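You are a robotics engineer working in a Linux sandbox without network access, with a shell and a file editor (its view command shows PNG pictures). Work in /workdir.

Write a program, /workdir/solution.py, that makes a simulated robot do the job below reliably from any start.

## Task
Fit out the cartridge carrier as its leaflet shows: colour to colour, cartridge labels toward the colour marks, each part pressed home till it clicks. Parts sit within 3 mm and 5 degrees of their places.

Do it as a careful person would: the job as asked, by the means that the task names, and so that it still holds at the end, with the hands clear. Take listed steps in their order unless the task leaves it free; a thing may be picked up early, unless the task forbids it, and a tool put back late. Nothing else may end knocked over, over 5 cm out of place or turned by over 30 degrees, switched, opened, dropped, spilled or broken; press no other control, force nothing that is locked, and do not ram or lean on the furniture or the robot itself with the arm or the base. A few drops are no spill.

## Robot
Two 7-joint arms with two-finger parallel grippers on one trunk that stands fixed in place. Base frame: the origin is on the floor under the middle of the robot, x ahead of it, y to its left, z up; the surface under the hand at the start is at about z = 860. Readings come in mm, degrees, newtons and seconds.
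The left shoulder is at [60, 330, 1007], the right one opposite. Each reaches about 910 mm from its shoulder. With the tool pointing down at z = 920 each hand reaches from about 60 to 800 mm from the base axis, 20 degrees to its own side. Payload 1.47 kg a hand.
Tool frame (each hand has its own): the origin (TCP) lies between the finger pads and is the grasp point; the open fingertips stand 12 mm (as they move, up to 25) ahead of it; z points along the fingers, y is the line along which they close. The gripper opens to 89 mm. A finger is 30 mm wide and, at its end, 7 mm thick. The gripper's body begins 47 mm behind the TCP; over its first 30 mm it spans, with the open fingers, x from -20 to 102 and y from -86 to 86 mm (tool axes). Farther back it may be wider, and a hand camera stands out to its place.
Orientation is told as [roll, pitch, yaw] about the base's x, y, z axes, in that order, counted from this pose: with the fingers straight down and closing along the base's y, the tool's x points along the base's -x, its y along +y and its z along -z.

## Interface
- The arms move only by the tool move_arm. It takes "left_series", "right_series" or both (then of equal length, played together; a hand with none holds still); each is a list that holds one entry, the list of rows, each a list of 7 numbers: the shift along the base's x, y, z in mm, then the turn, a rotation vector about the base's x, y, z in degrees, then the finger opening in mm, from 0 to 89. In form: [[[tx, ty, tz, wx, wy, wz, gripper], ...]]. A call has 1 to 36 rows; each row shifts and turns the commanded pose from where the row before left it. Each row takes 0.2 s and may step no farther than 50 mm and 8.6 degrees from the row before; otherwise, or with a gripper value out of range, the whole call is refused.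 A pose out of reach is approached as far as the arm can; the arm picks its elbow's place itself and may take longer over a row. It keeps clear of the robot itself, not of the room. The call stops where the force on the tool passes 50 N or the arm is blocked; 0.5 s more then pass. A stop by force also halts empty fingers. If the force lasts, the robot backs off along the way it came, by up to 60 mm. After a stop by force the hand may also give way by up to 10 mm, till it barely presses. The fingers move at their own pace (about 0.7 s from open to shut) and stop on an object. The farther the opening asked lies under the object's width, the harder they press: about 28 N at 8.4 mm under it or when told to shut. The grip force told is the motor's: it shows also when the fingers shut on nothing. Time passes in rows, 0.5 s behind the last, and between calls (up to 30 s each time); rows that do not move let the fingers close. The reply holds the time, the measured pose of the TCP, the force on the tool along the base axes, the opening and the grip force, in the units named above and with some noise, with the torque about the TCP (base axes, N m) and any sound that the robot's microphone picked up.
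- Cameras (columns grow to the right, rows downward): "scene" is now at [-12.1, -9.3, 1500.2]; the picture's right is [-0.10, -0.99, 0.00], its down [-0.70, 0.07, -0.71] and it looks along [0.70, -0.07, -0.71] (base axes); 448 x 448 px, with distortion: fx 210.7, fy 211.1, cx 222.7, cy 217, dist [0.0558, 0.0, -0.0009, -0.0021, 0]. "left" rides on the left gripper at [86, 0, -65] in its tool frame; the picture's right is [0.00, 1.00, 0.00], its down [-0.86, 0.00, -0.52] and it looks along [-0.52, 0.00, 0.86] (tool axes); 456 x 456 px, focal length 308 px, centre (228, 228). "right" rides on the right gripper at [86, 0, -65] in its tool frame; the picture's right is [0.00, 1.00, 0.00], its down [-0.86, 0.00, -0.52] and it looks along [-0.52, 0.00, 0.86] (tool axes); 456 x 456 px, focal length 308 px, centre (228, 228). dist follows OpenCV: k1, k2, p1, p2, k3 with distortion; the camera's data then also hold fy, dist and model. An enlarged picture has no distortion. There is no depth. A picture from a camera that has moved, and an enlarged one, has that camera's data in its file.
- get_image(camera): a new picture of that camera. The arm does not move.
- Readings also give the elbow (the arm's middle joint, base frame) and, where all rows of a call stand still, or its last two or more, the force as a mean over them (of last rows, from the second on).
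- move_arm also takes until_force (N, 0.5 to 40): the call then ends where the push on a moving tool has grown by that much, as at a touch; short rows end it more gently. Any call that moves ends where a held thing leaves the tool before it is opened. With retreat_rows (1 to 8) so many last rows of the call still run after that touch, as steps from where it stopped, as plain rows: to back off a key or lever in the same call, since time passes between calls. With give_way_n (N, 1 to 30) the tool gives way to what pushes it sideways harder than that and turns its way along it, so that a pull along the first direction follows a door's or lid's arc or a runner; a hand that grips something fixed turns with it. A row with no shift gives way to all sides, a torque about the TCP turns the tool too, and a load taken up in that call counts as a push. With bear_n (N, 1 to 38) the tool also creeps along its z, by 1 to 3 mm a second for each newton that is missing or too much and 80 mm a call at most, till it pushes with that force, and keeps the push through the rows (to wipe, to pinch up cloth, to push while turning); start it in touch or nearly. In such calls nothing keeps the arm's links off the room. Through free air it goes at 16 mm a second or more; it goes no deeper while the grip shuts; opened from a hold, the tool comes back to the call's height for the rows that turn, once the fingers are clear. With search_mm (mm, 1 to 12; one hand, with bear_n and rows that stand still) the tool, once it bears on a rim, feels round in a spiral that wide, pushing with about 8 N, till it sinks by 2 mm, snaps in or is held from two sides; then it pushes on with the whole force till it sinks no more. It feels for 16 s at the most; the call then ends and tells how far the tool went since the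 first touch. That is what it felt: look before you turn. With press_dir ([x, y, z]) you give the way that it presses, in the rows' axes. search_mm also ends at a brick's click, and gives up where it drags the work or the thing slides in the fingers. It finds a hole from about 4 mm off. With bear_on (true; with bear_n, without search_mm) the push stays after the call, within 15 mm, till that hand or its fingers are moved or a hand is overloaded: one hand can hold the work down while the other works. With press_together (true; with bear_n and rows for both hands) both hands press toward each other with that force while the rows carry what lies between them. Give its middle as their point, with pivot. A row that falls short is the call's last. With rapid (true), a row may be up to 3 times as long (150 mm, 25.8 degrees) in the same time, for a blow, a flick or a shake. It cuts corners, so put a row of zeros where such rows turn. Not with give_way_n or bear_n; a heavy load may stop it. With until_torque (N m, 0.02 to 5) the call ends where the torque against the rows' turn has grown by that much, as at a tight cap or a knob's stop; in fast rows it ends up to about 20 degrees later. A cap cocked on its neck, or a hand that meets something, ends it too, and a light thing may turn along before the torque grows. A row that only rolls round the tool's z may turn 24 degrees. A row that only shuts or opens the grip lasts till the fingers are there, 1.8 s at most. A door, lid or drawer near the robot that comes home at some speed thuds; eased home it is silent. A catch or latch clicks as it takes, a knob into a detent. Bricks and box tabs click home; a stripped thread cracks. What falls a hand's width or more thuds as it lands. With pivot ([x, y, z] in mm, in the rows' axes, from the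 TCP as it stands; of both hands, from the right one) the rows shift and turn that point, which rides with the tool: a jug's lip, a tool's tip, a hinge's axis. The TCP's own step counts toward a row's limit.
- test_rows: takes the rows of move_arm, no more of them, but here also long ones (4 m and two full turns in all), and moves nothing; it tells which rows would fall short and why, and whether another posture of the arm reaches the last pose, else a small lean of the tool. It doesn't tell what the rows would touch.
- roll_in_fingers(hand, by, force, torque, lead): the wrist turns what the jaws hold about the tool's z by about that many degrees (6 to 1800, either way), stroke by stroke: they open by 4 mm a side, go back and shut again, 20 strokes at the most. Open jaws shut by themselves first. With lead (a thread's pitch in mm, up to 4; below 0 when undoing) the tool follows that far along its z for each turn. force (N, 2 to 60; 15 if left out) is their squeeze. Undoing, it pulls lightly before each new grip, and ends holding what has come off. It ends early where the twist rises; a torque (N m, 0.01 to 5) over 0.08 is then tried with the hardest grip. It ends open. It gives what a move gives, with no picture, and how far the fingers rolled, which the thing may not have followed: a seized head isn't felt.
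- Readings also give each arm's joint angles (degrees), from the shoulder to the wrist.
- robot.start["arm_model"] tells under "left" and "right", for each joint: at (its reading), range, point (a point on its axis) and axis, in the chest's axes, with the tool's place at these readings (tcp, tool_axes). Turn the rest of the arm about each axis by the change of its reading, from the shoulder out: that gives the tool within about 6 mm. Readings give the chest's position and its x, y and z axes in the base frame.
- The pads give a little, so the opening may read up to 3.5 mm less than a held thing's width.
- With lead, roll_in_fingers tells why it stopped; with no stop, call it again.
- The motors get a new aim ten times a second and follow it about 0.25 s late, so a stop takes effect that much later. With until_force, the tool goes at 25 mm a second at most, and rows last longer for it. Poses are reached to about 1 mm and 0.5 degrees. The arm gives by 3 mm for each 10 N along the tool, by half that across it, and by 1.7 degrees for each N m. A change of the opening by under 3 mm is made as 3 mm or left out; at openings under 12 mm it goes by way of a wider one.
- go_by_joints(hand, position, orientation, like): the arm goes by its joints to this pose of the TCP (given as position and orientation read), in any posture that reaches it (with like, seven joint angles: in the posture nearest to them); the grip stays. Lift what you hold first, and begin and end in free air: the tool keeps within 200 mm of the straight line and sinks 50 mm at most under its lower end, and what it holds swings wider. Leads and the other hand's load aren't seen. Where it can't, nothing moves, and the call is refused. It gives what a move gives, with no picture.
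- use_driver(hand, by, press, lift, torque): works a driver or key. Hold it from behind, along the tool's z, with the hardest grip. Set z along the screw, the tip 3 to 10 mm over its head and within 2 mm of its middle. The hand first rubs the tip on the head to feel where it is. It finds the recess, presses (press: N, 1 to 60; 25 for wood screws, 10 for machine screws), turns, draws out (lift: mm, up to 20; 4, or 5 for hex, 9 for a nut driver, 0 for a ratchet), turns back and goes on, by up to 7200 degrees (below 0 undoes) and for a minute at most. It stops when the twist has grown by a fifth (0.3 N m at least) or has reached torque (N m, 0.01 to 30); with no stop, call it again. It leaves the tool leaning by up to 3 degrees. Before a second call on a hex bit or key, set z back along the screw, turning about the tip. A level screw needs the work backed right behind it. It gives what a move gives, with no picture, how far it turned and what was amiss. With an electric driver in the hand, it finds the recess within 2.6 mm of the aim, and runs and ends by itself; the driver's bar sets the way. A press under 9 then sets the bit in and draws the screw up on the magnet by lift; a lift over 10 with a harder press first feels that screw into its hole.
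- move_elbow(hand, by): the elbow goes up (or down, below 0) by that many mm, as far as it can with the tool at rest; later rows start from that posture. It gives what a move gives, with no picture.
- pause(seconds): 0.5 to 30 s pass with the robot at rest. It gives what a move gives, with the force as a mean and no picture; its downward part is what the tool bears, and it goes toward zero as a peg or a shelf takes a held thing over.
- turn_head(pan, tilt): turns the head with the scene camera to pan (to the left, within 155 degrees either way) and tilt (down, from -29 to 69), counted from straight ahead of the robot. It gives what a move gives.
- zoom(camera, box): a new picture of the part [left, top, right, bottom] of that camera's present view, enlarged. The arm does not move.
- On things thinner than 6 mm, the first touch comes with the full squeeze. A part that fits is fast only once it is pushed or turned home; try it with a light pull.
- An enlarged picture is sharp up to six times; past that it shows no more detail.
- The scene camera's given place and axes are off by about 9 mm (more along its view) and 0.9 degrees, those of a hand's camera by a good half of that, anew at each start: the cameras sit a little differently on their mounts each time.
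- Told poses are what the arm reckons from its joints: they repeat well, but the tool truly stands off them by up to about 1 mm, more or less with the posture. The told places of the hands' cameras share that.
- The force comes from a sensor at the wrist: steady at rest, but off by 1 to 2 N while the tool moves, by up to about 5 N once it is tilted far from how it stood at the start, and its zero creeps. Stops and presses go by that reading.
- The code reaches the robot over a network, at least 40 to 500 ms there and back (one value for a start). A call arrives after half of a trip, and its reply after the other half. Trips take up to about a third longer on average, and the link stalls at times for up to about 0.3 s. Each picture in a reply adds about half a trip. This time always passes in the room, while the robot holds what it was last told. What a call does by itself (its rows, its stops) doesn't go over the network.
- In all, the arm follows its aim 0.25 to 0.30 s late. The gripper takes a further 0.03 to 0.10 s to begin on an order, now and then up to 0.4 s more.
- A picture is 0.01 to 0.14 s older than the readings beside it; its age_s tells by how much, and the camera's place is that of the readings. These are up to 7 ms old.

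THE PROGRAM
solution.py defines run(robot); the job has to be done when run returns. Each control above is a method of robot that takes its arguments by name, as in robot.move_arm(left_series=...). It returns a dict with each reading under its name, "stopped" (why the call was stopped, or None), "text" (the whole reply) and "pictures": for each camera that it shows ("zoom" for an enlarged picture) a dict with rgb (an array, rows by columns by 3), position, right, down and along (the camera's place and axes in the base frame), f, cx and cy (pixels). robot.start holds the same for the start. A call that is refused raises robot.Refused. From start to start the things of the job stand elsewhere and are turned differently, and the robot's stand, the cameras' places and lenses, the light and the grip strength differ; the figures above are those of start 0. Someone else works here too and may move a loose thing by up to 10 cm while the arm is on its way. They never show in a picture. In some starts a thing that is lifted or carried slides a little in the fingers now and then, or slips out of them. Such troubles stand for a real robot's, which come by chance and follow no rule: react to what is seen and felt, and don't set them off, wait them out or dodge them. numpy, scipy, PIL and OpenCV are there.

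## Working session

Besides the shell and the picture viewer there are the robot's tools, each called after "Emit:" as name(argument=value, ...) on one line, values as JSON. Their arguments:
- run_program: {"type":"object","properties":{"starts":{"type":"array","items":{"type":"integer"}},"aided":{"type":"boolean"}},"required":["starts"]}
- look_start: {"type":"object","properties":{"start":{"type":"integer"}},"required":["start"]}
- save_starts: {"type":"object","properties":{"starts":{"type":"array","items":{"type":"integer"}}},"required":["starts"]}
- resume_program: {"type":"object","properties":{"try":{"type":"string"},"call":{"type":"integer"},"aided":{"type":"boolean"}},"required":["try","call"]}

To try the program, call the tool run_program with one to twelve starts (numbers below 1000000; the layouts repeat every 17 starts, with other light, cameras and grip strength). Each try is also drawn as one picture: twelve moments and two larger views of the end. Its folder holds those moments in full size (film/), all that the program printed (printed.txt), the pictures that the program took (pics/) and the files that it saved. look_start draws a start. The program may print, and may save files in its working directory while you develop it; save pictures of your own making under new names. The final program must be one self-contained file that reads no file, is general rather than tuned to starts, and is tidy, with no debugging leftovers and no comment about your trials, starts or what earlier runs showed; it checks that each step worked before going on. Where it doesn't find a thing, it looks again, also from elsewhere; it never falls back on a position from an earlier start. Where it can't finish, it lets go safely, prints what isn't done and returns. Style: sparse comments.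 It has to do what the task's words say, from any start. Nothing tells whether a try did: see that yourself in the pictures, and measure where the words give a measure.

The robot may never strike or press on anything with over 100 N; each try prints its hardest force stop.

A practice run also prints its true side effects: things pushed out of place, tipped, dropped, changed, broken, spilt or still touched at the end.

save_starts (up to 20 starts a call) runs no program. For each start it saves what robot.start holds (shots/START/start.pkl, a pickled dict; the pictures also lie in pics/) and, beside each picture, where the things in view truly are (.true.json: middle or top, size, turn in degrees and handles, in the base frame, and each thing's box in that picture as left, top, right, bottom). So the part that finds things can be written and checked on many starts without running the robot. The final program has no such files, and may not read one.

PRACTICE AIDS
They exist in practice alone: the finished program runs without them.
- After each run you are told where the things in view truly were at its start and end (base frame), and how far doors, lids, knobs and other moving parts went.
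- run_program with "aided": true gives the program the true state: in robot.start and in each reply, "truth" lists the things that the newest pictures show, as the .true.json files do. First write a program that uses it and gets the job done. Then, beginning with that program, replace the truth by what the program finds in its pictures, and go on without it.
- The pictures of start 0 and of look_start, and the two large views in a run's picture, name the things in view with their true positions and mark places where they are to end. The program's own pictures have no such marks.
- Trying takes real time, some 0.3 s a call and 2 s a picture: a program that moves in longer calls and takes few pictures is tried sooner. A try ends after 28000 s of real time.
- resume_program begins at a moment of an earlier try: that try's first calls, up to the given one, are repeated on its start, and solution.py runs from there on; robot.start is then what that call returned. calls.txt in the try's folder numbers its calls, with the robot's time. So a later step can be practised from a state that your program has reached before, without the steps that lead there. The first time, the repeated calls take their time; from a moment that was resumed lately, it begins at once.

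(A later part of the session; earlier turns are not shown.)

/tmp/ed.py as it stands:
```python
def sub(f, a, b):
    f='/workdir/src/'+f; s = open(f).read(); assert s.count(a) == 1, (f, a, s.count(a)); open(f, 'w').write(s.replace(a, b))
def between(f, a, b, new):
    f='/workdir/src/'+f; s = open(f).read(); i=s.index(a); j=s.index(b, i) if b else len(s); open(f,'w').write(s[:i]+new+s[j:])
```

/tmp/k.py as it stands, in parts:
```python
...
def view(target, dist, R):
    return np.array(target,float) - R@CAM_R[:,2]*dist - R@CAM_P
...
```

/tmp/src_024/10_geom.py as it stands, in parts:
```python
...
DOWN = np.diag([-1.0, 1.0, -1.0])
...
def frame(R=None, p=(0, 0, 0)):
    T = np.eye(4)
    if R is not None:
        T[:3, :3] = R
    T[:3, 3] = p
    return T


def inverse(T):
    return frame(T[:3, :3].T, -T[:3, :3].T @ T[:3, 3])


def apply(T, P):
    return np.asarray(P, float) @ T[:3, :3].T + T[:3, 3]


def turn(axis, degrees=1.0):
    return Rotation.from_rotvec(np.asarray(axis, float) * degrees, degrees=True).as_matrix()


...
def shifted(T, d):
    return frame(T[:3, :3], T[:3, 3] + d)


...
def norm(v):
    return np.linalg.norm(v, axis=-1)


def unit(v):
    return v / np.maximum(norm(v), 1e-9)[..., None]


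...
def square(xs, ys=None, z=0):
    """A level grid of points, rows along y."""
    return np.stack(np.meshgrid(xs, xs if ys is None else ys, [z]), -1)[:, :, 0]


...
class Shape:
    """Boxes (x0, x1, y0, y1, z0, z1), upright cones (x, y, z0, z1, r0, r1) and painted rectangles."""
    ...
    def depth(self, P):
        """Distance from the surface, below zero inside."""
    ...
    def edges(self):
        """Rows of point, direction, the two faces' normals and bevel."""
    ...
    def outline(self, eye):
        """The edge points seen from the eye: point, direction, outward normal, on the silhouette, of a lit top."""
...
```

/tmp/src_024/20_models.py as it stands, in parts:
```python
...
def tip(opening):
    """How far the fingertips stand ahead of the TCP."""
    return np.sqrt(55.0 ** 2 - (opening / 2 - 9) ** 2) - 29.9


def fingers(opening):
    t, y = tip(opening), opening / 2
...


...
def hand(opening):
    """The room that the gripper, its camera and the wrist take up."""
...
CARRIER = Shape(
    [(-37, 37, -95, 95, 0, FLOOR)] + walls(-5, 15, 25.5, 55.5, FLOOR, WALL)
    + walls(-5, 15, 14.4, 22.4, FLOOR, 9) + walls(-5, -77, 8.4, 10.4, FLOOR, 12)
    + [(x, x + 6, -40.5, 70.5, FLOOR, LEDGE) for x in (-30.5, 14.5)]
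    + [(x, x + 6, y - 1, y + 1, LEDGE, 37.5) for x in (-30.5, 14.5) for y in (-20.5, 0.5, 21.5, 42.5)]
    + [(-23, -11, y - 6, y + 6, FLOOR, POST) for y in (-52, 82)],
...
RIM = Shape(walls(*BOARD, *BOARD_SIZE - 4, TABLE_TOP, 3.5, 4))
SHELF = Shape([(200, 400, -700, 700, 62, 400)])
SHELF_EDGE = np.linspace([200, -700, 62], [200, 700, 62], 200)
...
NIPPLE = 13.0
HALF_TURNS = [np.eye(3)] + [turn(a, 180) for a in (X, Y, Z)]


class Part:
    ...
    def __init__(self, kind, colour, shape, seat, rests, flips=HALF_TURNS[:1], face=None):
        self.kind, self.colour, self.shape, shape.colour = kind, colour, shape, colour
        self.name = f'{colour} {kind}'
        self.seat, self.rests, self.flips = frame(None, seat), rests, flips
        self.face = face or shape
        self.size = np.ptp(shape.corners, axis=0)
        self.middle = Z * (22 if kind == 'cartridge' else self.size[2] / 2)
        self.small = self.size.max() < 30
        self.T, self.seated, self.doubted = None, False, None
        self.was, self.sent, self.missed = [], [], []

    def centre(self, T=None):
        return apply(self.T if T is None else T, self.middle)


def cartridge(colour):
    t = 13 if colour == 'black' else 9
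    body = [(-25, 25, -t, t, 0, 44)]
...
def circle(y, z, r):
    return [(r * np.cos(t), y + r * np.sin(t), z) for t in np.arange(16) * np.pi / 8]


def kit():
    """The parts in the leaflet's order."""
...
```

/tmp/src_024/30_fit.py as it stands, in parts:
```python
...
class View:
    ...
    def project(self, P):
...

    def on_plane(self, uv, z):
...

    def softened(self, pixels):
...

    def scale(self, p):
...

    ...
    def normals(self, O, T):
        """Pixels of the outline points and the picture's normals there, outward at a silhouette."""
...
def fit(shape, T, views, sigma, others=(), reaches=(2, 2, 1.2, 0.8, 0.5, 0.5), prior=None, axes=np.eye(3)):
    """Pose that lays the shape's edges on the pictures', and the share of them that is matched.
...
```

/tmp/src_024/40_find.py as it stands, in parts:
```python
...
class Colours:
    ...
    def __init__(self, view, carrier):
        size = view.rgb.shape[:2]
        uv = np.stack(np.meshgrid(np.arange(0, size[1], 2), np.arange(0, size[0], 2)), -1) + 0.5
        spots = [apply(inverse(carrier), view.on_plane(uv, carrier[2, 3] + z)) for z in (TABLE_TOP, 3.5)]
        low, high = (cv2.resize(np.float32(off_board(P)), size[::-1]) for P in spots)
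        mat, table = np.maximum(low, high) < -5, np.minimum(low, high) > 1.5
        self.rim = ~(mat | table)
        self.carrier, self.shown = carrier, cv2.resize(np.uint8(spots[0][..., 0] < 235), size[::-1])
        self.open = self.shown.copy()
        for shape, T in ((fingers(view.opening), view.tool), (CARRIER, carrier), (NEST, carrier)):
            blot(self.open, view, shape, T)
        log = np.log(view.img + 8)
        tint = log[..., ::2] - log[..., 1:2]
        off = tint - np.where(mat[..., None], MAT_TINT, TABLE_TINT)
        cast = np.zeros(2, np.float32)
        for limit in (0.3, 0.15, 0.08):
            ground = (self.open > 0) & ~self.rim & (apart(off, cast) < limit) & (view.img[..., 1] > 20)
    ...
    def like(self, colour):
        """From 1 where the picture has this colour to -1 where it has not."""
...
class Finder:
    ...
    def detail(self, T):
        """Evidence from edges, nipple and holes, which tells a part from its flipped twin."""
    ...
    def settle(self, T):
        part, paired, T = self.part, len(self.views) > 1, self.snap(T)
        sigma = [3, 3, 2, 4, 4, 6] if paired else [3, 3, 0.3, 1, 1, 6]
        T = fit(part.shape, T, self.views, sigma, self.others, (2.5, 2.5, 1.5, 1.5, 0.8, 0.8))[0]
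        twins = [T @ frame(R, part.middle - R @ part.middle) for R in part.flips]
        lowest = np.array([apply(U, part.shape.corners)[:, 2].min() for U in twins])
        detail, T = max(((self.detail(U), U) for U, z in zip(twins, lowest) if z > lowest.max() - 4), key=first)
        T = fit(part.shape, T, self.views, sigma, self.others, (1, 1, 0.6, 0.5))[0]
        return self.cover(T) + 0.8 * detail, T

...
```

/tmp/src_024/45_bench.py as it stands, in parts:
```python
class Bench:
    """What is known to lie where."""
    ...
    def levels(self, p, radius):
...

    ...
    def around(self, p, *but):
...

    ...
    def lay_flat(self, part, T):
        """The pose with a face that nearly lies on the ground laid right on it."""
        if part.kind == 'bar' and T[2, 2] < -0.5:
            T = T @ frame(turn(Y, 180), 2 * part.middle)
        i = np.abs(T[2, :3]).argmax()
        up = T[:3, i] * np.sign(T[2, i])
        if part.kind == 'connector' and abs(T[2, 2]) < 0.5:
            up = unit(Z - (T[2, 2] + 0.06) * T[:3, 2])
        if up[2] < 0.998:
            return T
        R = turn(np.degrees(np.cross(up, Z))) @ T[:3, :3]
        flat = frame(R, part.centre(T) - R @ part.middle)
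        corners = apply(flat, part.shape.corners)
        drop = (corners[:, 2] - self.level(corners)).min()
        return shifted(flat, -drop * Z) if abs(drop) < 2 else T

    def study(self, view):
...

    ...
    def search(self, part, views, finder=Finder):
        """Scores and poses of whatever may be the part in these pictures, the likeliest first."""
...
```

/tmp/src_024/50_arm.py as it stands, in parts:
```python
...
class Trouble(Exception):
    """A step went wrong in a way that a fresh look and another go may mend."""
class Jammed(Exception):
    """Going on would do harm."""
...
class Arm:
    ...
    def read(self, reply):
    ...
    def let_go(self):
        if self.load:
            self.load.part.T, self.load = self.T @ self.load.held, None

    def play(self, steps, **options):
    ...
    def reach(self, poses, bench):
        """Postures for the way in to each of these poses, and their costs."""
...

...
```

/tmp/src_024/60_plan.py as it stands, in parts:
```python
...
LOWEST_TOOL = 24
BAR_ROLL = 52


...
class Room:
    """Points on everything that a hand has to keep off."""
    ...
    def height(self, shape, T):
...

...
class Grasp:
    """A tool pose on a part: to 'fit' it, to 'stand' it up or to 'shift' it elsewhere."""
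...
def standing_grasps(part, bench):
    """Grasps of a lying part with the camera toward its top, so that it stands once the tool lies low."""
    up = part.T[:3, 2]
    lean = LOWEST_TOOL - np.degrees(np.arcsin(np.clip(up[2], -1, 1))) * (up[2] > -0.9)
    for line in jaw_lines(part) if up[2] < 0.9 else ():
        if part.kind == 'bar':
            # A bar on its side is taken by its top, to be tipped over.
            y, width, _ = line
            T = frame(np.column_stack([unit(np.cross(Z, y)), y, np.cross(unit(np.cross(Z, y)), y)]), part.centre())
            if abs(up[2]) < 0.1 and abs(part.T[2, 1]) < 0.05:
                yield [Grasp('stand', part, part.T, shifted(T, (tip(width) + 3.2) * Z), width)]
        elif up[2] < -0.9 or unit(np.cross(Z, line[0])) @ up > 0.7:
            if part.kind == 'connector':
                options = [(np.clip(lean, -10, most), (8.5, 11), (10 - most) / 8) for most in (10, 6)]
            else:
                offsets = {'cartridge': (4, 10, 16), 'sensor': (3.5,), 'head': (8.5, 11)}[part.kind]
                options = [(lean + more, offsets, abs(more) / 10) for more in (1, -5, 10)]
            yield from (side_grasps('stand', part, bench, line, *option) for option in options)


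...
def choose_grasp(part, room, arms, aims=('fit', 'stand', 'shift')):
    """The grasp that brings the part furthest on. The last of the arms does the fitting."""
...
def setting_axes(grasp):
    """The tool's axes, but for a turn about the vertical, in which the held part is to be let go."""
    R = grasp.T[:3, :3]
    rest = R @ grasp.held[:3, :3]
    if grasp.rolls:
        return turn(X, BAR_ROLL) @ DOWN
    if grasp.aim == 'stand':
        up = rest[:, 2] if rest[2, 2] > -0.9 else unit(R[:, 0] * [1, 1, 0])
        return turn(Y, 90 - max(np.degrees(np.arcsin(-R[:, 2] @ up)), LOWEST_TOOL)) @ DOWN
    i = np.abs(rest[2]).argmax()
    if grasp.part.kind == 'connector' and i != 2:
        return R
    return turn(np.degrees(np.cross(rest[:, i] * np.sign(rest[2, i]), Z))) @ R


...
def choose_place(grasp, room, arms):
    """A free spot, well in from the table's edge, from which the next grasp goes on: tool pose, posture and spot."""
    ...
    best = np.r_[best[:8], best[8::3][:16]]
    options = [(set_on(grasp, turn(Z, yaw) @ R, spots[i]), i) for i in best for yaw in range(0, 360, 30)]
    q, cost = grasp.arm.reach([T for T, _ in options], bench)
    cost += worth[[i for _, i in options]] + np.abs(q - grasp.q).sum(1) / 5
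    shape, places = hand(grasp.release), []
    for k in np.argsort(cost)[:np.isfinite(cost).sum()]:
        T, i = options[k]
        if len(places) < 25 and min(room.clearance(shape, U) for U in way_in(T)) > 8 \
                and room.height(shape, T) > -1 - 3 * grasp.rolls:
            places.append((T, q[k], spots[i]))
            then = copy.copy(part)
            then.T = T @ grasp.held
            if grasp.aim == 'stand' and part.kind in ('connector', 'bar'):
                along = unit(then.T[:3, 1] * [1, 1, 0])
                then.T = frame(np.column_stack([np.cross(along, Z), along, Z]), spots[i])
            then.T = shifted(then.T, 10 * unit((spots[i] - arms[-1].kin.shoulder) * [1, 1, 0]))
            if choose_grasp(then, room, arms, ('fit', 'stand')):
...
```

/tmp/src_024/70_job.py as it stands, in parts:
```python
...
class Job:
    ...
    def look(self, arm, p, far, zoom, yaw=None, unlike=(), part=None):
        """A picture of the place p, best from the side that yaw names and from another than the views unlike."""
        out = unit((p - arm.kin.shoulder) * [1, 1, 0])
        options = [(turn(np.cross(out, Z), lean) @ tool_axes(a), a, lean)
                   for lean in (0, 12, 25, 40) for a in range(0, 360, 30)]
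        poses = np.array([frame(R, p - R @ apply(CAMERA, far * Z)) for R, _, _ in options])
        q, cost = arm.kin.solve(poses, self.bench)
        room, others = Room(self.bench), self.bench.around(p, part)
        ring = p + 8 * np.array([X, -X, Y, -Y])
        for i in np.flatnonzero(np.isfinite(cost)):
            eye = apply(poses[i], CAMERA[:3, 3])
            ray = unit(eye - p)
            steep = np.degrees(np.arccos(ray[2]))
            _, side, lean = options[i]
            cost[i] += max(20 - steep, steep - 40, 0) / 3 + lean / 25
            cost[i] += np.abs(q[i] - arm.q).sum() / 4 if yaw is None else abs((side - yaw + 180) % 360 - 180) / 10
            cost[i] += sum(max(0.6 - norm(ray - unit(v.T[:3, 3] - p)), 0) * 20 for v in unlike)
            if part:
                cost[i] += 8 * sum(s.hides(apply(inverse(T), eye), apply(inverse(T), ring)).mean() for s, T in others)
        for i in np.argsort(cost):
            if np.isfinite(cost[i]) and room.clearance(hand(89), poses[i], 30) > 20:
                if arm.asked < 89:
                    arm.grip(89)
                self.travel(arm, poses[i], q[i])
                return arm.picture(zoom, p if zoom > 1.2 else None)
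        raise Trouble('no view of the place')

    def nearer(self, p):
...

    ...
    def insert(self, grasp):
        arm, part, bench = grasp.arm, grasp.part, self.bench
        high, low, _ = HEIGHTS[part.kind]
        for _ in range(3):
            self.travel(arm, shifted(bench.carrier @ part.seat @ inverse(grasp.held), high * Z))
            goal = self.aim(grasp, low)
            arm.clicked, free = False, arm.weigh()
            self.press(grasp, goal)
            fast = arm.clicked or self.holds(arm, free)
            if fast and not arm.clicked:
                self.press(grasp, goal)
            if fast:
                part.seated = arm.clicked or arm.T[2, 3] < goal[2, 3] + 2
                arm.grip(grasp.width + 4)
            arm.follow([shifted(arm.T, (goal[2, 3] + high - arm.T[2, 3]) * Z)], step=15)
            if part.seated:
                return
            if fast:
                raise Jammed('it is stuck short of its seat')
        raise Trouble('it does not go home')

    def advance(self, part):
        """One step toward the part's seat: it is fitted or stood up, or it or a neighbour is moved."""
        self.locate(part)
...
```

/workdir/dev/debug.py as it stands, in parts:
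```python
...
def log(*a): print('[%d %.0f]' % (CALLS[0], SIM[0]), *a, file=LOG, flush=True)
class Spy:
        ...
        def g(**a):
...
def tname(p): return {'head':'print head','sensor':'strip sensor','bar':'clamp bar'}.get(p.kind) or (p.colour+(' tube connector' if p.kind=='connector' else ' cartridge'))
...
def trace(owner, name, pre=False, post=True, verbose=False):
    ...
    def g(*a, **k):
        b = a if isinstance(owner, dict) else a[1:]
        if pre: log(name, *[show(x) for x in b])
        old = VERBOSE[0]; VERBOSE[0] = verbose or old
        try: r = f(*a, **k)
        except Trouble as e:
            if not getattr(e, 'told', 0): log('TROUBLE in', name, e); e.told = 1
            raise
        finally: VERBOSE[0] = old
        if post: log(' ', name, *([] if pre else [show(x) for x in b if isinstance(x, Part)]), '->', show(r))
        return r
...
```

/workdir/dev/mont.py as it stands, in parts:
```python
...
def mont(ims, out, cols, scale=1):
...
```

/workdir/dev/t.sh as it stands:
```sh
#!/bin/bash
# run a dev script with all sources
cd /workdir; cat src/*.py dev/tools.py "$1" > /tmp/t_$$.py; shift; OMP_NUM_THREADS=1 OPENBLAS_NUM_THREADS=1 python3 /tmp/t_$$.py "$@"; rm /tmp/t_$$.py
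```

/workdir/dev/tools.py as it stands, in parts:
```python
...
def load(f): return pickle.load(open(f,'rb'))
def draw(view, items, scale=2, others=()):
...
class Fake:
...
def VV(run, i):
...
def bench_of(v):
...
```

View /workdir/m.png

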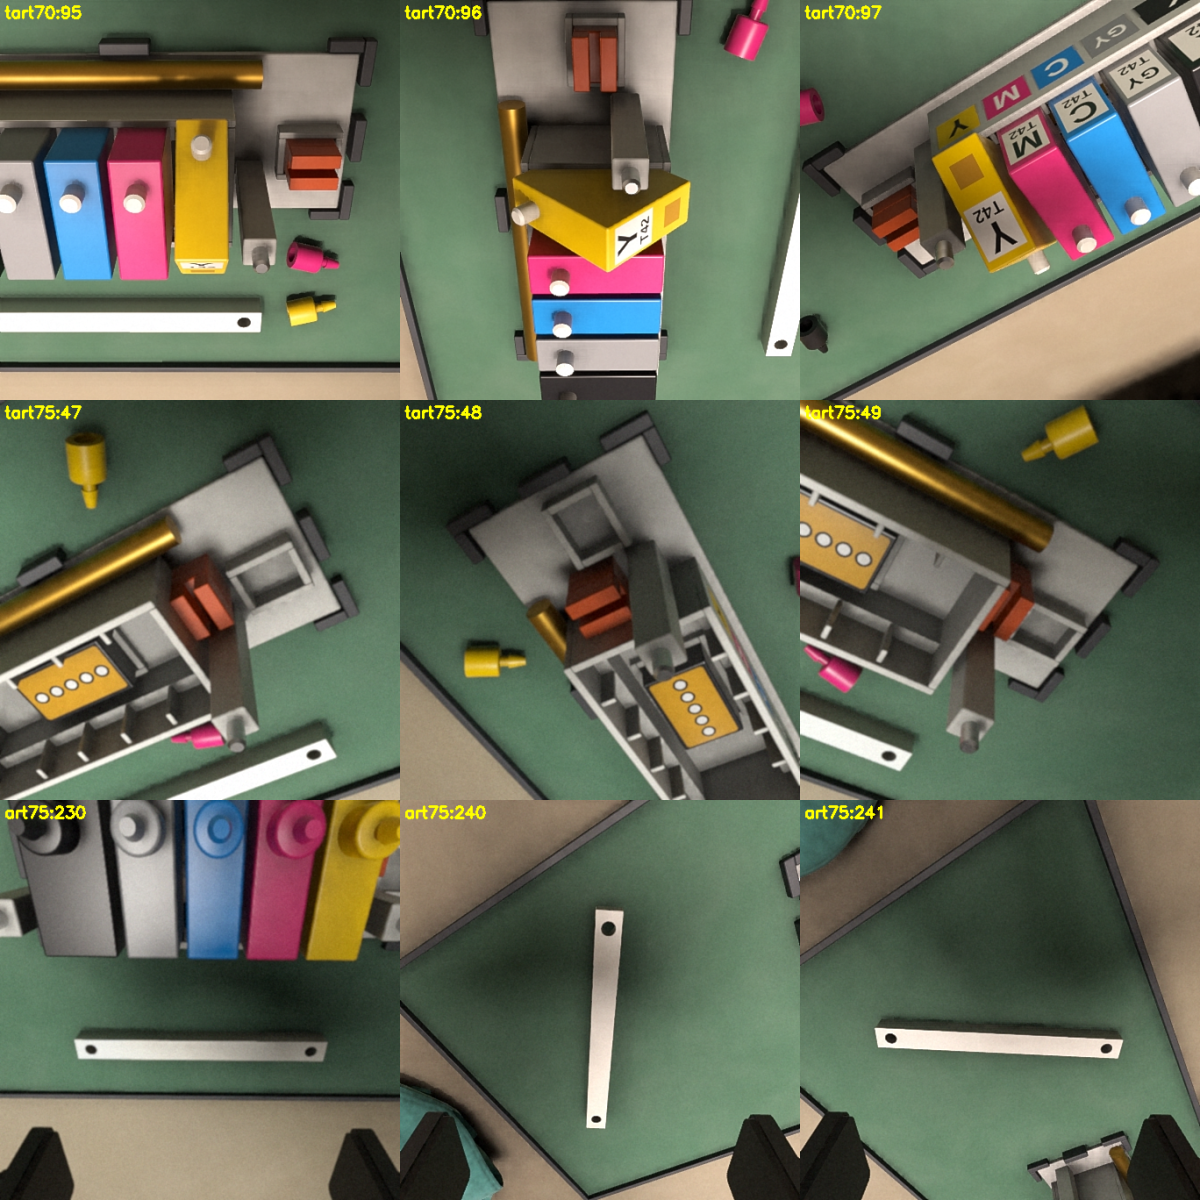

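```bash
cd /workdir && for s in 73 75 76 77; do echo "== $s"; grep -E "TROUBLE|PRESS.*False" runs/024_start$s/log.txt | grep -v "injected slip\|slipped\|white bar\|no way\|no view" | sed 's/  */ /g; s/TROUBLE in //' | cut -c1-60 | head -14 | tr '\n' ';'; echo; done; n=$(grep -n "pick <fit black connector" runs/024_start75/log.txt | sed -n 2p | cut -d: -f1); sed -n "$((n-3)),$((n+16))p" runs/024_start75/log.txt | grep -v recognise | cut -c1-170; grep -A12 "pick <stand white bar" runs/024_start{69,70}/log.txt | grep -E "stand white|held|move|inspect" | cut -c6-190
```

```text
== 73
[87 236] pick the grip missed;[1120 2507] insert it does not go home;[1185 2626] insert it does not go home;[1247 2741] insert it does not go home;[1311 2858] insert it does not go home;[1375 2974] insert it does not go home;[1439 3091] insert it does not go home;[1507 3212] insert it does not go home;
== 75
[597 1700] pick it is not where it was;[783 2120] pick it is not where it was;[920 2440] pick it is not where it was;[1092 2783] insert it does not go home;[1154 2900] insert it does not go home;[1218 3021] insert it does not go home;[1287 3150] insert it does not go home;[1351 3270] insert it does not go home;[1413 3388] insert it does not go home;[1475 3506] insert it does not go home;
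== 76
[84 286] pick it is not where it was;[98 332] pick the grip missed;[108 369] pick it is not where it was;[117 399] pick it is not where it was;[126 438] pick it is not where it was;[384 1093] PRESS grey cartridge False off goal [-2. -1. 3.5 ;[391 1107] PRESS grey cartridge False off goal [-2.2 -0.9 2.;[443 1231] PRESS blue cartridge False off goal [-1.9 -1.1 3.;[450 1245] PRESS blue cartridge False off goal [-1.7 -1.4 2.;[525 1434] PRESS pink cartridge False off goal [-1.9 -3.7 2.;[532 1447] PRESS pink cartridge False off goal [-1.9 -4.9 1.;
== 77
[695 1851] pick the grip missed;
[594 1689]    pic 142 l
[594 1689]   inspect black connector True pic 142 [469.6  81.2 878.4] [-0.0, -0.0, 1.0] true-est [ 0.4 -0.2 -0.4] tilt 0/0
[594 1689] pick <fit black connector right w13 o27 at [471.1  83.8 893.9] lean 0 yaw -119>
[597 1700]    pic 143 r
[597 1700] TROUBLE in pick it is not where it was
[597 1700] recover
[598 1702] locate black connector
[600 1704]    pic 144 r
[602 1709]    pic 145 r
[602 1709]   inspect black connector True pic 145 [470.7  80.1 878.4] [0.0, 0.0, 1.0] true-est [-0.7  0.9 -0.4] tilt 0/0
[602 1709] pick <fit black connector right w13 o27 at [473.   82.  893.9] lean 0 yaw -140>
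[604 1714]    pic 146 r
[610 1724] insert <fit black connector right w13 o27 at [473.   82.  893.9] lean 0 yaw -140>
[611 1730]    move r {} [580.  -62.4 987.8] F [-0.8 -0.6 -0.6] w 12.9 g 28.3 | 
[612 1730]    pic 147 r
[612 1730]    held pic 147 0.26 [-0.3  0.4 -0.4] [ 0.6 -1.   0. ] true-est [-0.6  0.7  0.6] tilt 2/1
[613 1730]    pic 148 r
024_start69/log.txt:[975 2498] pick <stand white bar right w12 o26 at [309.  -18.4 895.1] lean 0 yaw -106>
024_start69/log.txt-[983 2514] put_down <stand white bar right w12 o26 at [309.  -18.4 895.1] lean 0 yaw -106> T[311.1 -57.9 886.3] z[-0.0, -0.79, -0.62] [ 1.   0.5  0.1  1.5 -0.4  1.9 
024_start69/log.txt-[985 2519]    held pic 217 0.84 [0.6 0.1 0.5] [-0.1 -0.6 -0.1] true-est [-0.6  0.3  0.3] tilt 143/142
024_start69/log.txt-[987 2524]    move r {'until_force': 3} [310.3 -58.  885.9] F [-1.1  0.2  1.4] w 12.1 g 27.7 | stopped in row 9 (right hand): the force on the tool changed by as muc
024_start69/log.txt-[996 2539]   inspect white bar True pic 219 [310.6 -74.3 865.9] [-0.0, 0.0, 1.0] 
024_start70/log.txt:[1358 3443] pick <stand white bar left w12 o26 at [ 486.  -100.1  901.8] lean 0 yaw 96>
024_start70/log.txt-[1367 3478] put_down <stand white bar left w12 o26 at [ 486.  -100.1  901.8] lean 0 yaw 96> T[333.3 -50.1 886.9] z[-0.79, 0.0, -0.62] [ 0.4  0.8  0.3  1.1  0.4  1.9 
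024_start70/log.txt-[1369 3482]    held pic 295 0.74 [0.4 0.3 0.4] [ 0.1 -0.8  0. ] true-est [-0.   0.5 -1.3] tilt 39/142
024_start70/log.txt-[1371 3486]    move l {'until_force': 3} [334.6 -49.9 887.1] F [ 0.1 -0.8  2.1] w 12.0 g 28.2 | stopped in row 10 (left hand): the force on the tool changed by as mu
024_start70/log.txt-[1380 3502]   inspect white bar True pic 297 [316.8 -49.5 866.5] [0.0, 0.0, 1.0] true-est [ 0.2 -0.5 -0.5] tilt 0/0
```

```bash
cd /workdir && python3 - <<'E'
exec(open('/tmp/ed.py').read())
# bar: which side is up
sub('20_models.py', "        self.T, self.seated, self.doubted = None, False, None\n", "        self.T, self.up, self.seated, self.doubted = None, Z, False, None\n")
sub('20_models.py', "HALF_TURNS = [np.eye(3)] + [turn(a, 180) for a in (X, Y, Z)]\n", "HALF_TURNS = [np.eye(3)] + [turn(a, 180) for a in (X, Y, Z)]\n")
sub('20_models.py', """        return apply(self.T if T is None else T, self.middle)
""", """        return apply(self.T if T is None else T, self.middle)

    def flipped(self, T, R):
        return T @ frame(R, self.middle - R @ self.middle)
""")
sub('40_find.py', "twins = [T @ frame(R, part.middle - R @ part.middle) for R in part.flips]", "twins = [part.flipped(T, R) for R in part.flips]")
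sub('45_bench.py', """        if part.kind == 'bar' and T[2, 2] < -0.5:
            T = T @ frame(turn(Y, 180), 2 * part.middle)
""", """        if part.kind == 'bar' and T[:3, 2] @ part.up < 0:
            T = part.flipped(T, turn(Y, 180))
""")
sub('50_arm.py', """            self.load.part.T, self.load = self.T @ self.load.held, None
""", """            part = self.load.part
            part.T, self.load = self.T @ self.load.held, None
            part.up = part.T[:3, 2]
""")
sub('60_plan.py', "BAR_ROLL = 52\n", "")
sub('60_plan.py', """            # A bar on its side is taken by its top, to be tipped over.
            y, width, _ = line
            T = frame(np.column_stack([unit(np.cross(Z, y)), y, np.cross(unit(np.cross(Z, y)), y)]), part.centre())
            if abs(up[2]) < 0.1 and abs(part.T[2, 1]) < 0.05:
                yield [Grasp('stand', part, part.T, shifted(T, (tip(width) + 3.2) * Z), width)]
""", """            # The bar is taken by its upper edges, to be tipped over onto its next face.
            y, width, side = line
            x = unit(np.cross(Z, y))
            T = frame(np.column_stack([x, y, np.cross(x, y)]), [*part.centre()[:2], side[:, 2].max() + tip(width) - 4])
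            if np.abs(part.T[2, [0, 2]]).max() > 0.995 and (y @ up > 0.9 or up[2] < -0.9):
                yield [Grasp('stand', part, part.T, T, width)]
""")
sub('60_plan.py', "        return turn(X, BAR_ROLL) @ DOWN\n", "        return turn(X, 11 + np.degrees(np.arctan2(grasp.width, 26 - grasp.width))) @ DOWN\n")
sub('60_plan.py', "room.height(shape, T) > -1 - 3 * grasp.rolls", "room.height(shape, T) > -1 - 14 * grasp.rolls")
sub('70_job.py', """                raise Jammed('it is stuck short of its seat')
""", """                raise Jammed('it is stuck short of its seat')
        if part.kind == 'bar':
            # The bar looks the same upside down, but clicks only the right way up.
            grasp.held = part.flipped(grasp.held, turn(Y, 180))
""")
# places out of sight
sub('40_find.py', """        self.carrier, self.shown = carrier, cv2.resize(np.uint8(spots[0][..., 0] < 235), size[::-1])
""", """        on_table = (spots[0][..., 0] < 235) & (apply(carrier, spots[0])[..., 0] > NEAR_EDGE)
        self.carrier, self.shown = carrier, cv2.resize(np.uint8(on_table), size[::-1])
""")
sub('20_models.py', "SHELF = Shape(", "NEAR_EDGE = 245\nSHELF = Shape(")
E
cat > dev/pl3.py <<'E'
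b=Bench(frame(None,[572,-64,866])); arms=[Arm(Fake(0),h) for h in ('left','right')]
for p in b.parts[:12]: p.seated=True
part=b.parts[12]
for R in (turn(Y,180),turn(Y,90),turn(Y,-90)):
  for yaw in (0,70):
    Rz=turn(Z,yaw)@R; part.T=frame(Rz,np.array([480,-150,866+(6 if abs(R[2,2])>.5 else 7)])-Rz@part.middle)
    room=Room(b,part); g=choose_grasp(part,room,arms); T,q,spot=choose_place(g,room,arms)
    H=hand(g.width); print(g.aim,g.arm.hand,g.width,g.T[:3,3],spot,'up after',(T@g.held)[:3,2],'hand height',room.height(H,T),room.height(hand(g.release),T), 'fingers',room.height(fingers(g.width),T))
# views at the table's corners
class J(Job):
    def __init__(s): s.left,s.right=s.arms=arms; s.bench=b
    def travel(s,*a): pass
Arm.picture=lambda s,*a:1
j=J()
for x in (245,300,780,806):
  row=[]
  for y in (-650,-550,-300,0,30,300,550,650):
    p=np.array([x,y,866.]); r=''
    for far in (205,320):
        try: j.look(j.nearer(p),p,far,1); r+='+'
        except Trouble: r+='-'
    row.append(r)
  print(x,row)
E
dev/t.sh dev/pl3.py; cat dev/tumble_test.py
```

```text
stand left 14.0 [ 480.   -150.    899.06] [312. 101. 860.] up after [-0.43  0.75 -0.49] hand height -11.43710340808775 -12.61001728762119 fingers -22.53133529132731
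stand right 14.0 [ 480.   -150.    899.06] [ 312. -199.  860.] up after [-0.43 -0.75 -0.49] hand height -11.43710340808775 -12.61001728762119 fingers -22.53133529132731
stand right 12.0 [ 480.   -150.    901.02] [ 312. -199.  860.] up after [-0.31 -0.54  0.78] hand height -0.9379452283559431 -2.550570698827869 fingers -8.512385088724841
stand right 12.0 [ 480.   -150.    901.02] [ 312. -199.  860.] up after [-0.31 -0.54  0.78] hand height -0.9379452283559431 -2.550570698827869 fingers -8.512385088724841
stand left 12.0 [ 480.   -150.    901.02] [312. -79. 860.] up after [-0.62  0.    0.78] hand height -0.9379452283559431 -2.550570698827869 fingers -8.512385088724841
stand right 12.0 [ 480.   -150.    901.02] [ 312. -199.  860.] up after [-0.31 -0.54  0.78] hand height -0.9379452283559431 -2.550570698827869 fingers -8.512385088724841
245 ['-+', '-+', '-+', '-+', '-+', '-+', '-+', '-+']
300 ['++', '++', '++', '++', '++', '++', '++', '++']
780 ['++', '++', '-+', '++', '++', '-+', '++', '++']
806 ['-+', '-+', '-+', '-+', '-+', '-+', '-+', '++']
# tumble_test.py RUN name first last : standard and tumbled finder on these views
run,name,a,b=sys.argv[1],sys.argv[2],int(sys.argv[3]),int(sys.argv[4])
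vs=[VV(run,i) for i in range(a,b+1)]
bench=bench_of(vs[-1]); [bench.study(v) for v in vs]
part=next(p for p in bench.parts if p.name==name)
tr=[t for v in vs for t in ((v.p['truth'].get('things') if isinstance(v.p['truth'],dict) else v.p['truth']) or []) if t['name']==tname(part)]
p=np.array(tr[-1]['centre'],float); print('true',p,tr[-1].get('tilt'),'was',part.T is not None and part.centre())
ims=[]
for F in (Finder,Tumbled):
    t=time.time(); f=F(part,vs,bench.around(p,part)); s,T=f.recognise(p+[4,-3,0],20 if F is Finder else 0,bench.levels(p,12))
    if T is None: print('none'); continue
    print(F.__name__,'%.2f'%s,'detail %.2f'%f.detail(T),p-apply(T,Z*part.size[2]/2),'tilt %.0f'%np.degrees(np.arccos(T[2,2])),'%.1fs'%(time.time()-t))
for v,like,known in zip(vs,f.like,f.known):
    k=v.scale(p); r=int(max(part.size.max()*0.8,30)*k); x,y=np.int32(v.project(p))
    crop=lambda a,s=1: cv2.resize(cv2.copyMakeBorder(a,r*s,r*s,r*s,r*s,0)[max(y,0)*s:(y+2*r)*s,max(x,0)*s:(x+2*r)*s],(260,260))
    ims.append(np.vstack([crop(draw(v,[(part.shape,T)],2,bench.around(p,part)),2), crop(np.dstack([np.uint8(127+127*like)]*2+[np.uint8(known*(127+127*like))]))]))
mont(ims,'m.png',len(ims),1)
```

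```bash
cd /workdir && python3 - <<'E'
exec(open('/tmp/ed.py').read())
sub('70_job.py', """        raise Trouble('no view of the place')
""", """        if far < 320:
            return self.look(arm, p, 320, zoom * 320 / far, yaw, unlike, part)
        raise Trouble('there is no view of the place')
""")
E
cat > dev/cases.py <<'E'
import re
cases=[]
for run in sorted(glob.glob('runs/020_*')+glob.glob('runs/024_*')+glob.glob('runs/017_*')):
    run=run[5:]; L=open(f'runs/{run}/log.txt').read().splitlines(); fallen=None; pics=[]; seen=0
    for l in L:
        if 'GIVEN UP' in l and not ('sensor' in l or 'connector' in l): break
        m=re.search(r'(INJECT|SLIP) (\w+ \w+)',l)
        if m: fallen=m[2]; pics=[]; seen=0
        m=re.search(r'   pic (\d+)',l)
        if m and 'held' not in l and 'tumbled' not in l and 'inspect' not in l: pics.append(int(m[1]))
        if re.search(r'\] (pick|shove|survey)',l): fallen=None
        m=re.search(r'(search Finder|inspect) (\w+ \w+)',l)
        if m and m[2]==fallen and len(pics)>=2 and seen<3:
            ps=pics[-3:]; P=[load(f'runs/{run}/v{i:03d}.pkl') for i in ps]
            part=next(p for p in kit() if p.name==fallen)
            tr=[t for p in P for t in ((p['truth'].get('things') if isinstance(p['truth'],dict) else p['truth']) or []) if t['name']==tname(part)]
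            if tr:
                t=tr[-1]; rel=apply(inverse(P[0]['carrier']),t['centre']); was=P[0]['parts'][fallen][0]
                on=CARRIER.depth(rel[None])[0]<max(part.size.min(),14) or (abs(rel[0])<40 and abs(rel[1])<100)
                if on and was is not None and (m[1]!='inspect' or norm(part.centre(was)-t['centre'])<25):
                    cases.append((run,ps,fallen,m[1][0],t)); seen+=1; print(len(cases)-1,run[2:],ps[-1],fallen,m[1][0],np.int32(rel),t.get('tilt'),end=' | ')
        if m: pics=[]
pickle.dump(cases,open('dev/cases.pkl','wb'))
E
dev/t.sh dev/cases.py
```

```text
0 0_start28 318 blue connector s [-45  12  17] 0 | 1 0_start28 320 blue connector i [-45  12  17] 0 | 2 0_start32 111 black connector s [-48  51   6] 111 | 3 0_start32 114 black connector i [-48  51   6] 111 | 4 0_start33 24 amber head s [16 12 47] 16 | 5 0_start33 27 amber head i [16 12 47] 16 | 6 4_start66 43 orange sensor s [  3 -78  20] 90 | 7 4_start66 46 orange sensor i [  3 -78  20] 90 | 8 4_start66 77 grey cartridge s [-3 -2 48] 90 | 9 4_start69 24 amber head s [-1 14 18] 90 | 10 4_start70 37 orange sensor s [ 14 -96  15] 60 | 11 4_start70 40 orange sensor i [ 14 -96  15] 60 | 12 4_start70 94 yellow cartridge s [ -4 -31  49] 44 | 13 4_start70 97 yellow cartridge i [ -4 -31  49] 44 | 14 4_start71 28 amber head s [-4 15 19] 102 | 15 4_start71 34 amber head s [-4 15 19] 102 | 16 4_start73 62 black cartridge s [-18  54  65] 0 | 17 4_start73 65 black cartridge i [-18  54  65] 0 | 18 4_start75 40 orange sensor s [ 12 -56  18] 36 | 19 4_start75 43 orange sensor i [ 12 -56  18] 36 | 20 4_start76 24 amber head s [-1 14 14] 169 | 21 4_start77 214 white bar s [-21  16  74] 4 | 
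```

```bash
cd /workdir && sed -i "s/if re.search(r'\\\\] (pick|shove|survey)',l): fallen=None/if re.search(r'\\\\] (insert|put_down|survey)',l): fallen=None\n        if re.search(r'\\\\] (locate|pick|shove)',l): pics=[]/; s/seen<3/seen<(6 if 'head' in fallen else 3)/; s/t\['centre'\])<25/t['centre'])<40/" dev/cases.py && dev/t.sh dev/cases.py; cat > dev/new_tumbled.py <<'E'
def entry(self, eye, P, grow=-0.05):
    """How far along the lines of sight to the points P this shape begins, as a share of their length."""
    D = P - eye
    D[np.abs(D) < 1e-9] = 1e-9
    a, b = (self.lo - grow - eye) / D[:, None], (self.hi + grow - eye) / D[:, None]
    enter, leave = [np.minimum(a, b).max(2)], [np.maximum(a, b).min(2)]
    for x, y, z0, z1, r0, r1 in self.cones:
        o = eye[:2] - [x, y]
        qa, qb = (D[:, :2] ** 2).sum(1), D[:, :2] @ o
        root = np.sqrt(np.maximum(qb ** 2 - qa * (o @ o - (min(r0, r1) + grow) ** 2), 0))
        a, b = (z0 - grow - eye[2]) / D[:, 2], (z1 + grow - eye[2]) / D[:, 2]
        enter.append(np.maximum((-qb - root) / qa, np.minimum(a, b)))
        leave.append(np.minimum((-qb + root) / qa, np.maximum(a, b)))
    enter, leave = np.column_stack(enter), np.column_stack(leave)
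    return np.where((enter < leave) & (leave > 0), enter, 1).min(1, initial=1)
Shape.entry = entry
PAR = dict(sat=0.10, known=0.6, base=0.3, colour=0.5, n0=20000, n1=400, rounds=40, sink=1.5, float=20, inner=0.5, tol=3.0)

class Sight:
    """A picture prepared for trying many poses of a part: its edges by direction, and how high known things reach."""
    WAYS = np.array([(np.cos(t), np.sin(t)) for t in np.arange(8) * np.pi / 8])

    def __init__(self, view, like, others, near):
        self.view, self.like, self.k = view, like, view.scale(near)
        size = like.shape
        ends = view.on_plane(square(np.arange(1, size[1], 3), np.arange(1, size[0], 3))[..., :2].reshape(-1, 2), near[2] - 100)
        eye = view.T[:3, 3]
        share = np.min([s.entry(apply(inverse(T), eye), apply(inverse(T), ends))
                        for s, T in [(fingers(view.opening), view.tool), *others]], 0)
        self.top = cv2.resize(np.float32(eye[2] + share * (ends[:, 2] - eye[2])).reshape(size[0] // 3, -1), size[::-1], interpolation=cv2.INTER_NEAREST)
        img = view.softened(0.3 * self.k)
        dy, dx = np.gradient(img, axis=(0, 1))
        step = np.array([norm(dx * s - dy * c) for c, s in self.WAYS]) * (0.3 * self.k + 1.0) * 2.5 / 1.7
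        step *= step > 0.9 * step.max(0)
        usual = np.zeros(step.shape, np.uint8)
        for shape, T in others:
            uv, n = view.normals(view.outline(shape, T, others), T)
            for (u, v), way in zip(np.int32(uv + 0.5), np.abs(np.c_[n[:, 1], -n[:, 0]] @ self.WAYS.T)):
                for i in np.flatnonzero(way > 0.9):
                    cv2.circle(usual[i], (u, v), int(1.3 * self.k + 1), 1, -1)
        self.edges = np.float32(np.minimum(step / PAR['sat'], 1) * (1 - PAR['known'] * usual))

    def spread(self, mm):
        r = max(int(mm * self.k), 1)
        disc = cv2.getStructuringElement(cv2.MORPH_ELLIPSE, (2 * r + 1,) * 2)
        self.maps = np.array([cv2.GaussianBlur(cv2.dilate(e, disc), (0, 0), r / 2) for e in self.edges])

    def support(self, E, R, p):
        v = self.view
        A = np.float32(v.T[:3, :3].T @ R).transpose(0, 2, 1)
        c = np.float32((p - v.T[:3, 3]) @ v.T[:3, :3])[:, None]
        P = E[:, :3] @ A + c
        ray = P[..., :2] / P[..., 2:]
        eye = -(c @ A.transpose(0, 2, 1))[:, 0]
        f1, f2 = (eye @ E[:, i:i + 3].T > (E[:, :3] * E[:, i:i + 3]).sum(1) for i in (6, 9))
        D = E[:, 3:6] @ A
        D = D[..., :2] - ray * D[..., 2:]
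        way = np.int32(np.arctan2(D[..., 1], D[..., 0]) * (8 / np.pi) + 8.5) & 7
        size = len(self.top) - 1
        u, w = np.moveaxis(np.clip(np.int32(ray * v.f + v.c + 0.5), 0, size), -1, 0)
        z = np.float32(R[:, 2]) @ E[:, :3].T + p[:, 2:]
        shown = (z > self.top[w, u] - 1) & (u > 0) & (w > 0) & (u < size) & (w < size)
        weight = (f1 ^ f2) + PAR['inner'] * (f1 & f2)
        edge = ((self.maps[way, w, u] - PAR['base']) * weight * shown).sum(1) / weight.sum(1)
        Q = (E[:, :3] - 1.5 * (E[:, 6:9] + E[:, 9:12])) @ A + c
        u, w = np.moveaxis(np.clip(np.int32(Q[..., :2] / Q[..., 2:] * v.f + v.c + 0.5), 0, size), -1, 0)
        return edge + PAR['colour'] * (self.like[w, u] * (z > self.top[w, u] - 1) * (u > 0) * (w > 0)).mean(1)


class Tumbled2(Tumbled):
    def recognise(self, near, radius, levels):
        part, random = self.part, np.random.default_rng(0)
        near = np.r_[near[:2], min(levels) + 20]
        self.sights = sights = [Sight(v, like, self.others, near) for v, like in zip(self.views, self.like)]
        E = part.shape.edges[:len(part.shape.edges)]
        E = E[norm(E[:, 6:9] - E[:, 9:12]) > 0.1]
        E = np.float32(E[np.int32(np.linspace(0, len(E) - 1, 90))] - np.r_[part.middle, [0] * 10])
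        relief, corner = np.full((500, 500), min(levels), np.float32), near[:2] - 250
        for hull in sorted((apply(T, h) for s, T in self.others for h in s.hulls), key=lambda h: h[:, 2].max()):
            cv2.fillConvexPoly(relief, cv2.convexHull(np.int32((hull[:, :2] - corner) * 4)), hull[:, 2].max(), shift=2)
        low, high = cv2.erode(relief, np.ones((3, 3))), cv2.dilate(relief, np.ones((5, 5)))

        def heights(ground, R, p):
            P = E[:, :3] @ np.float32(R).transpose(0, 2, 1) + np.float32(p)[:, None]
            i = np.clip(np.int32(P[..., :2] - corner + 0.5), 0, 499)
            return P[..., 2] - ground[i[..., 1], i[..., 0]]

        def merit(R, p):
            sunk = np.clip(-heights(low, R, p) / 3 - 0.3, 0, 1).mean(1)
            afloat = np.maximum(heights(high, R, p).min(1) - 2, 0)
            return np.mean([s.support(E, R, p) for s in sights], 0) - PAR['sink'] * sunk - afloat / PAR['float']

        n = PAR['n0']
        tilt = random.normal(size=(n, 3)) * random.choice([0, 30], (n, 1)) * (random.random((n, 3)) < 0.5)
        cube = Rotation.create_group('O')[random.integers(24, size=n)]
        R = (Rotation.from_rotvec(random.uniform(0, 360, (n, 1)) * Z, degrees=True) * cube * Rotation.from_rotvec(tilt, degrees=True)).as_matrix()
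        p = near + random.uniform(-radius, radius, (n, 3)) * [1, 1, 0]
        p[:, 2] -= np.partition(heights(low, R, p), 1)[:, 1]
        for mm, keep in ((PAR['tol'], PAR['n1']), (1.6, PAR['n1'] // 4), (0.7, 40)):
            for s in sights:
                s.spread(mm)
            score = np.concatenate([merit(R[i:i + 2000], p[i:i + 2000]) for i in range(0, len(p), 2000)])
            best = np.argsort(-score)[:keep]
            R, p, score = R[best], p[best], score[best]
            for _ in range(PAR['rounds']):
                x = random.normal(size=(keep, 6)) * (random.random((keep, 6)) < 0.5) * mm * np.repeat([1, 120 / part.size.max()], 3)
                S, q = Rotation.from_rotvec(x[:, 3:], degrees=True).as_matrix() @ R, p + x[:, :3]
                new = merit(S, q)
                better = new > score
                R[better], p[better], score[better] = S[better], q[better], new[better]
        i = score.argmax()
        T = frame(R[i], p[i] - R[i] @ part.middle)
        fits = [fit(part.shape, part.flipped(T, F), self.views, [1, 1, 1, 3, 3, 3], self.others, (1.2, 1.2, 0.8, 0.8))[0] for F in HALF_TURNS]
        M = np.array([U @ frame(None, part.middle) for U in fits]); m = merit(M[:, :3, :3], M[:, :3, 3])
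        self.info = score[i], m
        return max(((a + 0.8 * self.detail(U), U) for a, U in zip(m, fits)), key=first)
E
cat > dev/tum2.py <<'E'
exec(open('/workdir/dev/new_tumbled.py').read()) if 'Sight' not in globals() else 0
args=[a for a in sys.argv[1:] if '=' not in a]
for a in sys.argv[1:]:
    if '=' in a: PAR[a.split('=')[0]]=eval(a.split('=')[1])
cases=load('dev/cases.pkl'); ims=[]; ok=0; ids=[int(a) for a in args] or range(len(cases))
for k in ids:
    run,ps,name,kind,t=cases[k]; vs=[VV(run,i) for i in ps]; b=bench_of(vs[0]); [b.study(v) for v in vs]
    part=next(p for p in b.parts if p.name==name); c=np.array(t['centre'],float); part.T=None
    p=c+([14,-20,0] if kind=='s' else [5,-4,0]); t0=time.time()
    f=globals().get('Tumbled2',Tumbled)(part,vs,b.around(p,part)); s,T=f.recognise(p,50 if kind=='s' else 22,b.levels(p,12))
    e=norm(c-apply(T,Z*part.size[2]/2)); tilt=np.degrees(np.arccos(np.clip(T[2,2],-1,1))); good=e<3.5 and abs(tilt-t.get('tilt',0))<10; ok+=good
    print(k,name,kind,'%.2f'%s,'e%.1f'%e,'%.0f/%s'%(tilt,t.get('tilt')),'' if good else 'BAD','%.0fs'%(time.time()-t0),flush=True)
    if len(ids)<=4:
      for v in vs:
        r=int(50*v.scale(c)); x,y=np.int32(v.project(c))
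        ims.append(cv2.resize(cv2.copyMakeBorder(draw(v,[(part.shape,T)],2,b.around(p,part)),2*r,2*r,2*r,2*r,0)[max(y,0)*2:(y+2*r)*2,max(x,0)*2:(x+2*r)*2],(330,330)))
print(ok,'of',len(ids))
if ims: mont(ims,'/workdir/m.png',3)
E
echo; time dev/t.sh dev/tum2.py
```

```text
0 0_start28 318 blue connector s [-45  12  17] 0 | 1 0_start28 320 blue connector i [-45  12  17] 0 | 2 0_start28 323 blue connector i [-45  12  17] 0 | 3 0_start32 111 black connector s [-48  51   6] 111 | 4 0_start32 114 black connector i [-48  51   6] 111 | 5 0_start33 24 amber head s [16 12 47] 16 | 6 0_start33 27 amber head i [16 12 47] 16 | 7 0_start33 31 amber head s [16 12 47] 16 | 8 0_start33 34 amber head i [16 12 47] 16 | 9 0_start33 38 amber head s [16 12 47] 16 | 10 0_start33 41 amber head i [16 12 47] 16 | 11 4_start66 43 orange sensor s [  3 -78  20] 90 | 12 4_start66 46 orange sensor i [  3 -78  20] 90 | 13 4_start66 77 grey cartridge s [-3 -2 48] 90 | 14 4_start69 24 amber head s [-1 14 18] 90 | 15 4_start70 37 orange sensor s [ 14 -96  15] 60 | 16 4_start70 40 orange sensor i [ 14 -96  15] 60 | 17 4_start70 94 yellow cartridge s [ -4 -31  49] 44 | 18 4_start70 97 yellow cartridge i [ -4 -31  49] 44 | 19 4_start70 100 yellow cartridge s [ -4 -31  49] 44 | 20 4_start71 28 amber head s [-4 15 19] 102 | 21 4_start71 31 amber head i [-4 15 19] 102 | 22 4_start71 34 amber head s [-4 15 19] 102 | 23 4_start71 37 amber head i [-4 15 19] 102 | 24 4_start71 41 amber head s [-4 15 19] 102 | 25 4_start73 62 black cartridge s [-18  54  65] 0 | 26 4_start73 65 black cartridge i [-18  54  65] 0 | 27 4_start75 40 orange sensor s [ 12 -56  18] 36 | 28 4_start75 43 orange sensor i [ 12 -56  18] 36 | 29 4_start75 46 orange sensor s [  4 -50  16] 0 | 30 4_start76 24 amber head s [-1 14 14] 169 | 31 4_start77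 214 white bar s [-21  16  74] 4 | 
0 blue connector s 0.37 e69.2 113/0 BAD 8s
1 blue connector i 1.34 e4.3 1/0 BAD 5s
2 blue connector i 1.35 e4.3 1/0 BAD 5s
3 black connector s 0.53 e5.5 158/111 BAD 7s
4 black connector i 1.24 e1.0 111/111  8s
5 amber head s 0.99 e0.7 15/16  6s
6 amber head i 1.01 e0.7 16/16  7s
7 amber head s 1.03 e0.7 14/16  7s
8 amber head i 0.85 e1.4 158/16 BAD 7s
9 amber head s 1.06 e1.0 18/16  7s
10 amber head i 0.88 e1.3 19/16  6s
11 orange sensor s 0.88 e1.2 86/90  7s
12 orange sensor i 1.29 e0.7 90/90  7s
13 grey cartridge s 1.01 e0.6 89/90  7s
14 amber head s 0.30 e5.1 157/90 BAD 6s
15 orange sensor s 1.12 e0.5 59/60  7s
16 orange sensor i 1.17 e0.8 59/60  7s
17 yellow cartridge s 0.23 e16.0 139/44 BAD 8s
18 yellow cartridge i 0.99 e0.5 44/44  8s
19 yellow cartridge s 0.99 e0.8 44/44  7s
20 amber head s 0.74 e1.4 100/102  6s
21 amber head i 0.70 e1.1 102/102  7s
22 amber head s 0.68 e2.1 93/102  6s
23 amber head i 0.52 e7.2 149/102 BAD 7s
24 amber head s 0.58 e1.9 100/102  7s
25 black cartridge s 1.26 e0.6 0/0  8s
26 black cartridge i 1.29 e0.4 0/0  10s
27 orange sensor s 0.80 e2.7 163/36 BAD 8s
28 orange sensor i 1.22 e1.5 36/36  8s
29 orange sensor s 0.54 e21.1 146/0 BAD 7s
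30 amber head s 0.40 e2.4 173/169  8s
31 white bar s 1.34 e0.9 176/4 BAD 8s
21 of 32
real	4m3.734s
user	3m58.373s
sys	0m5.195s
```

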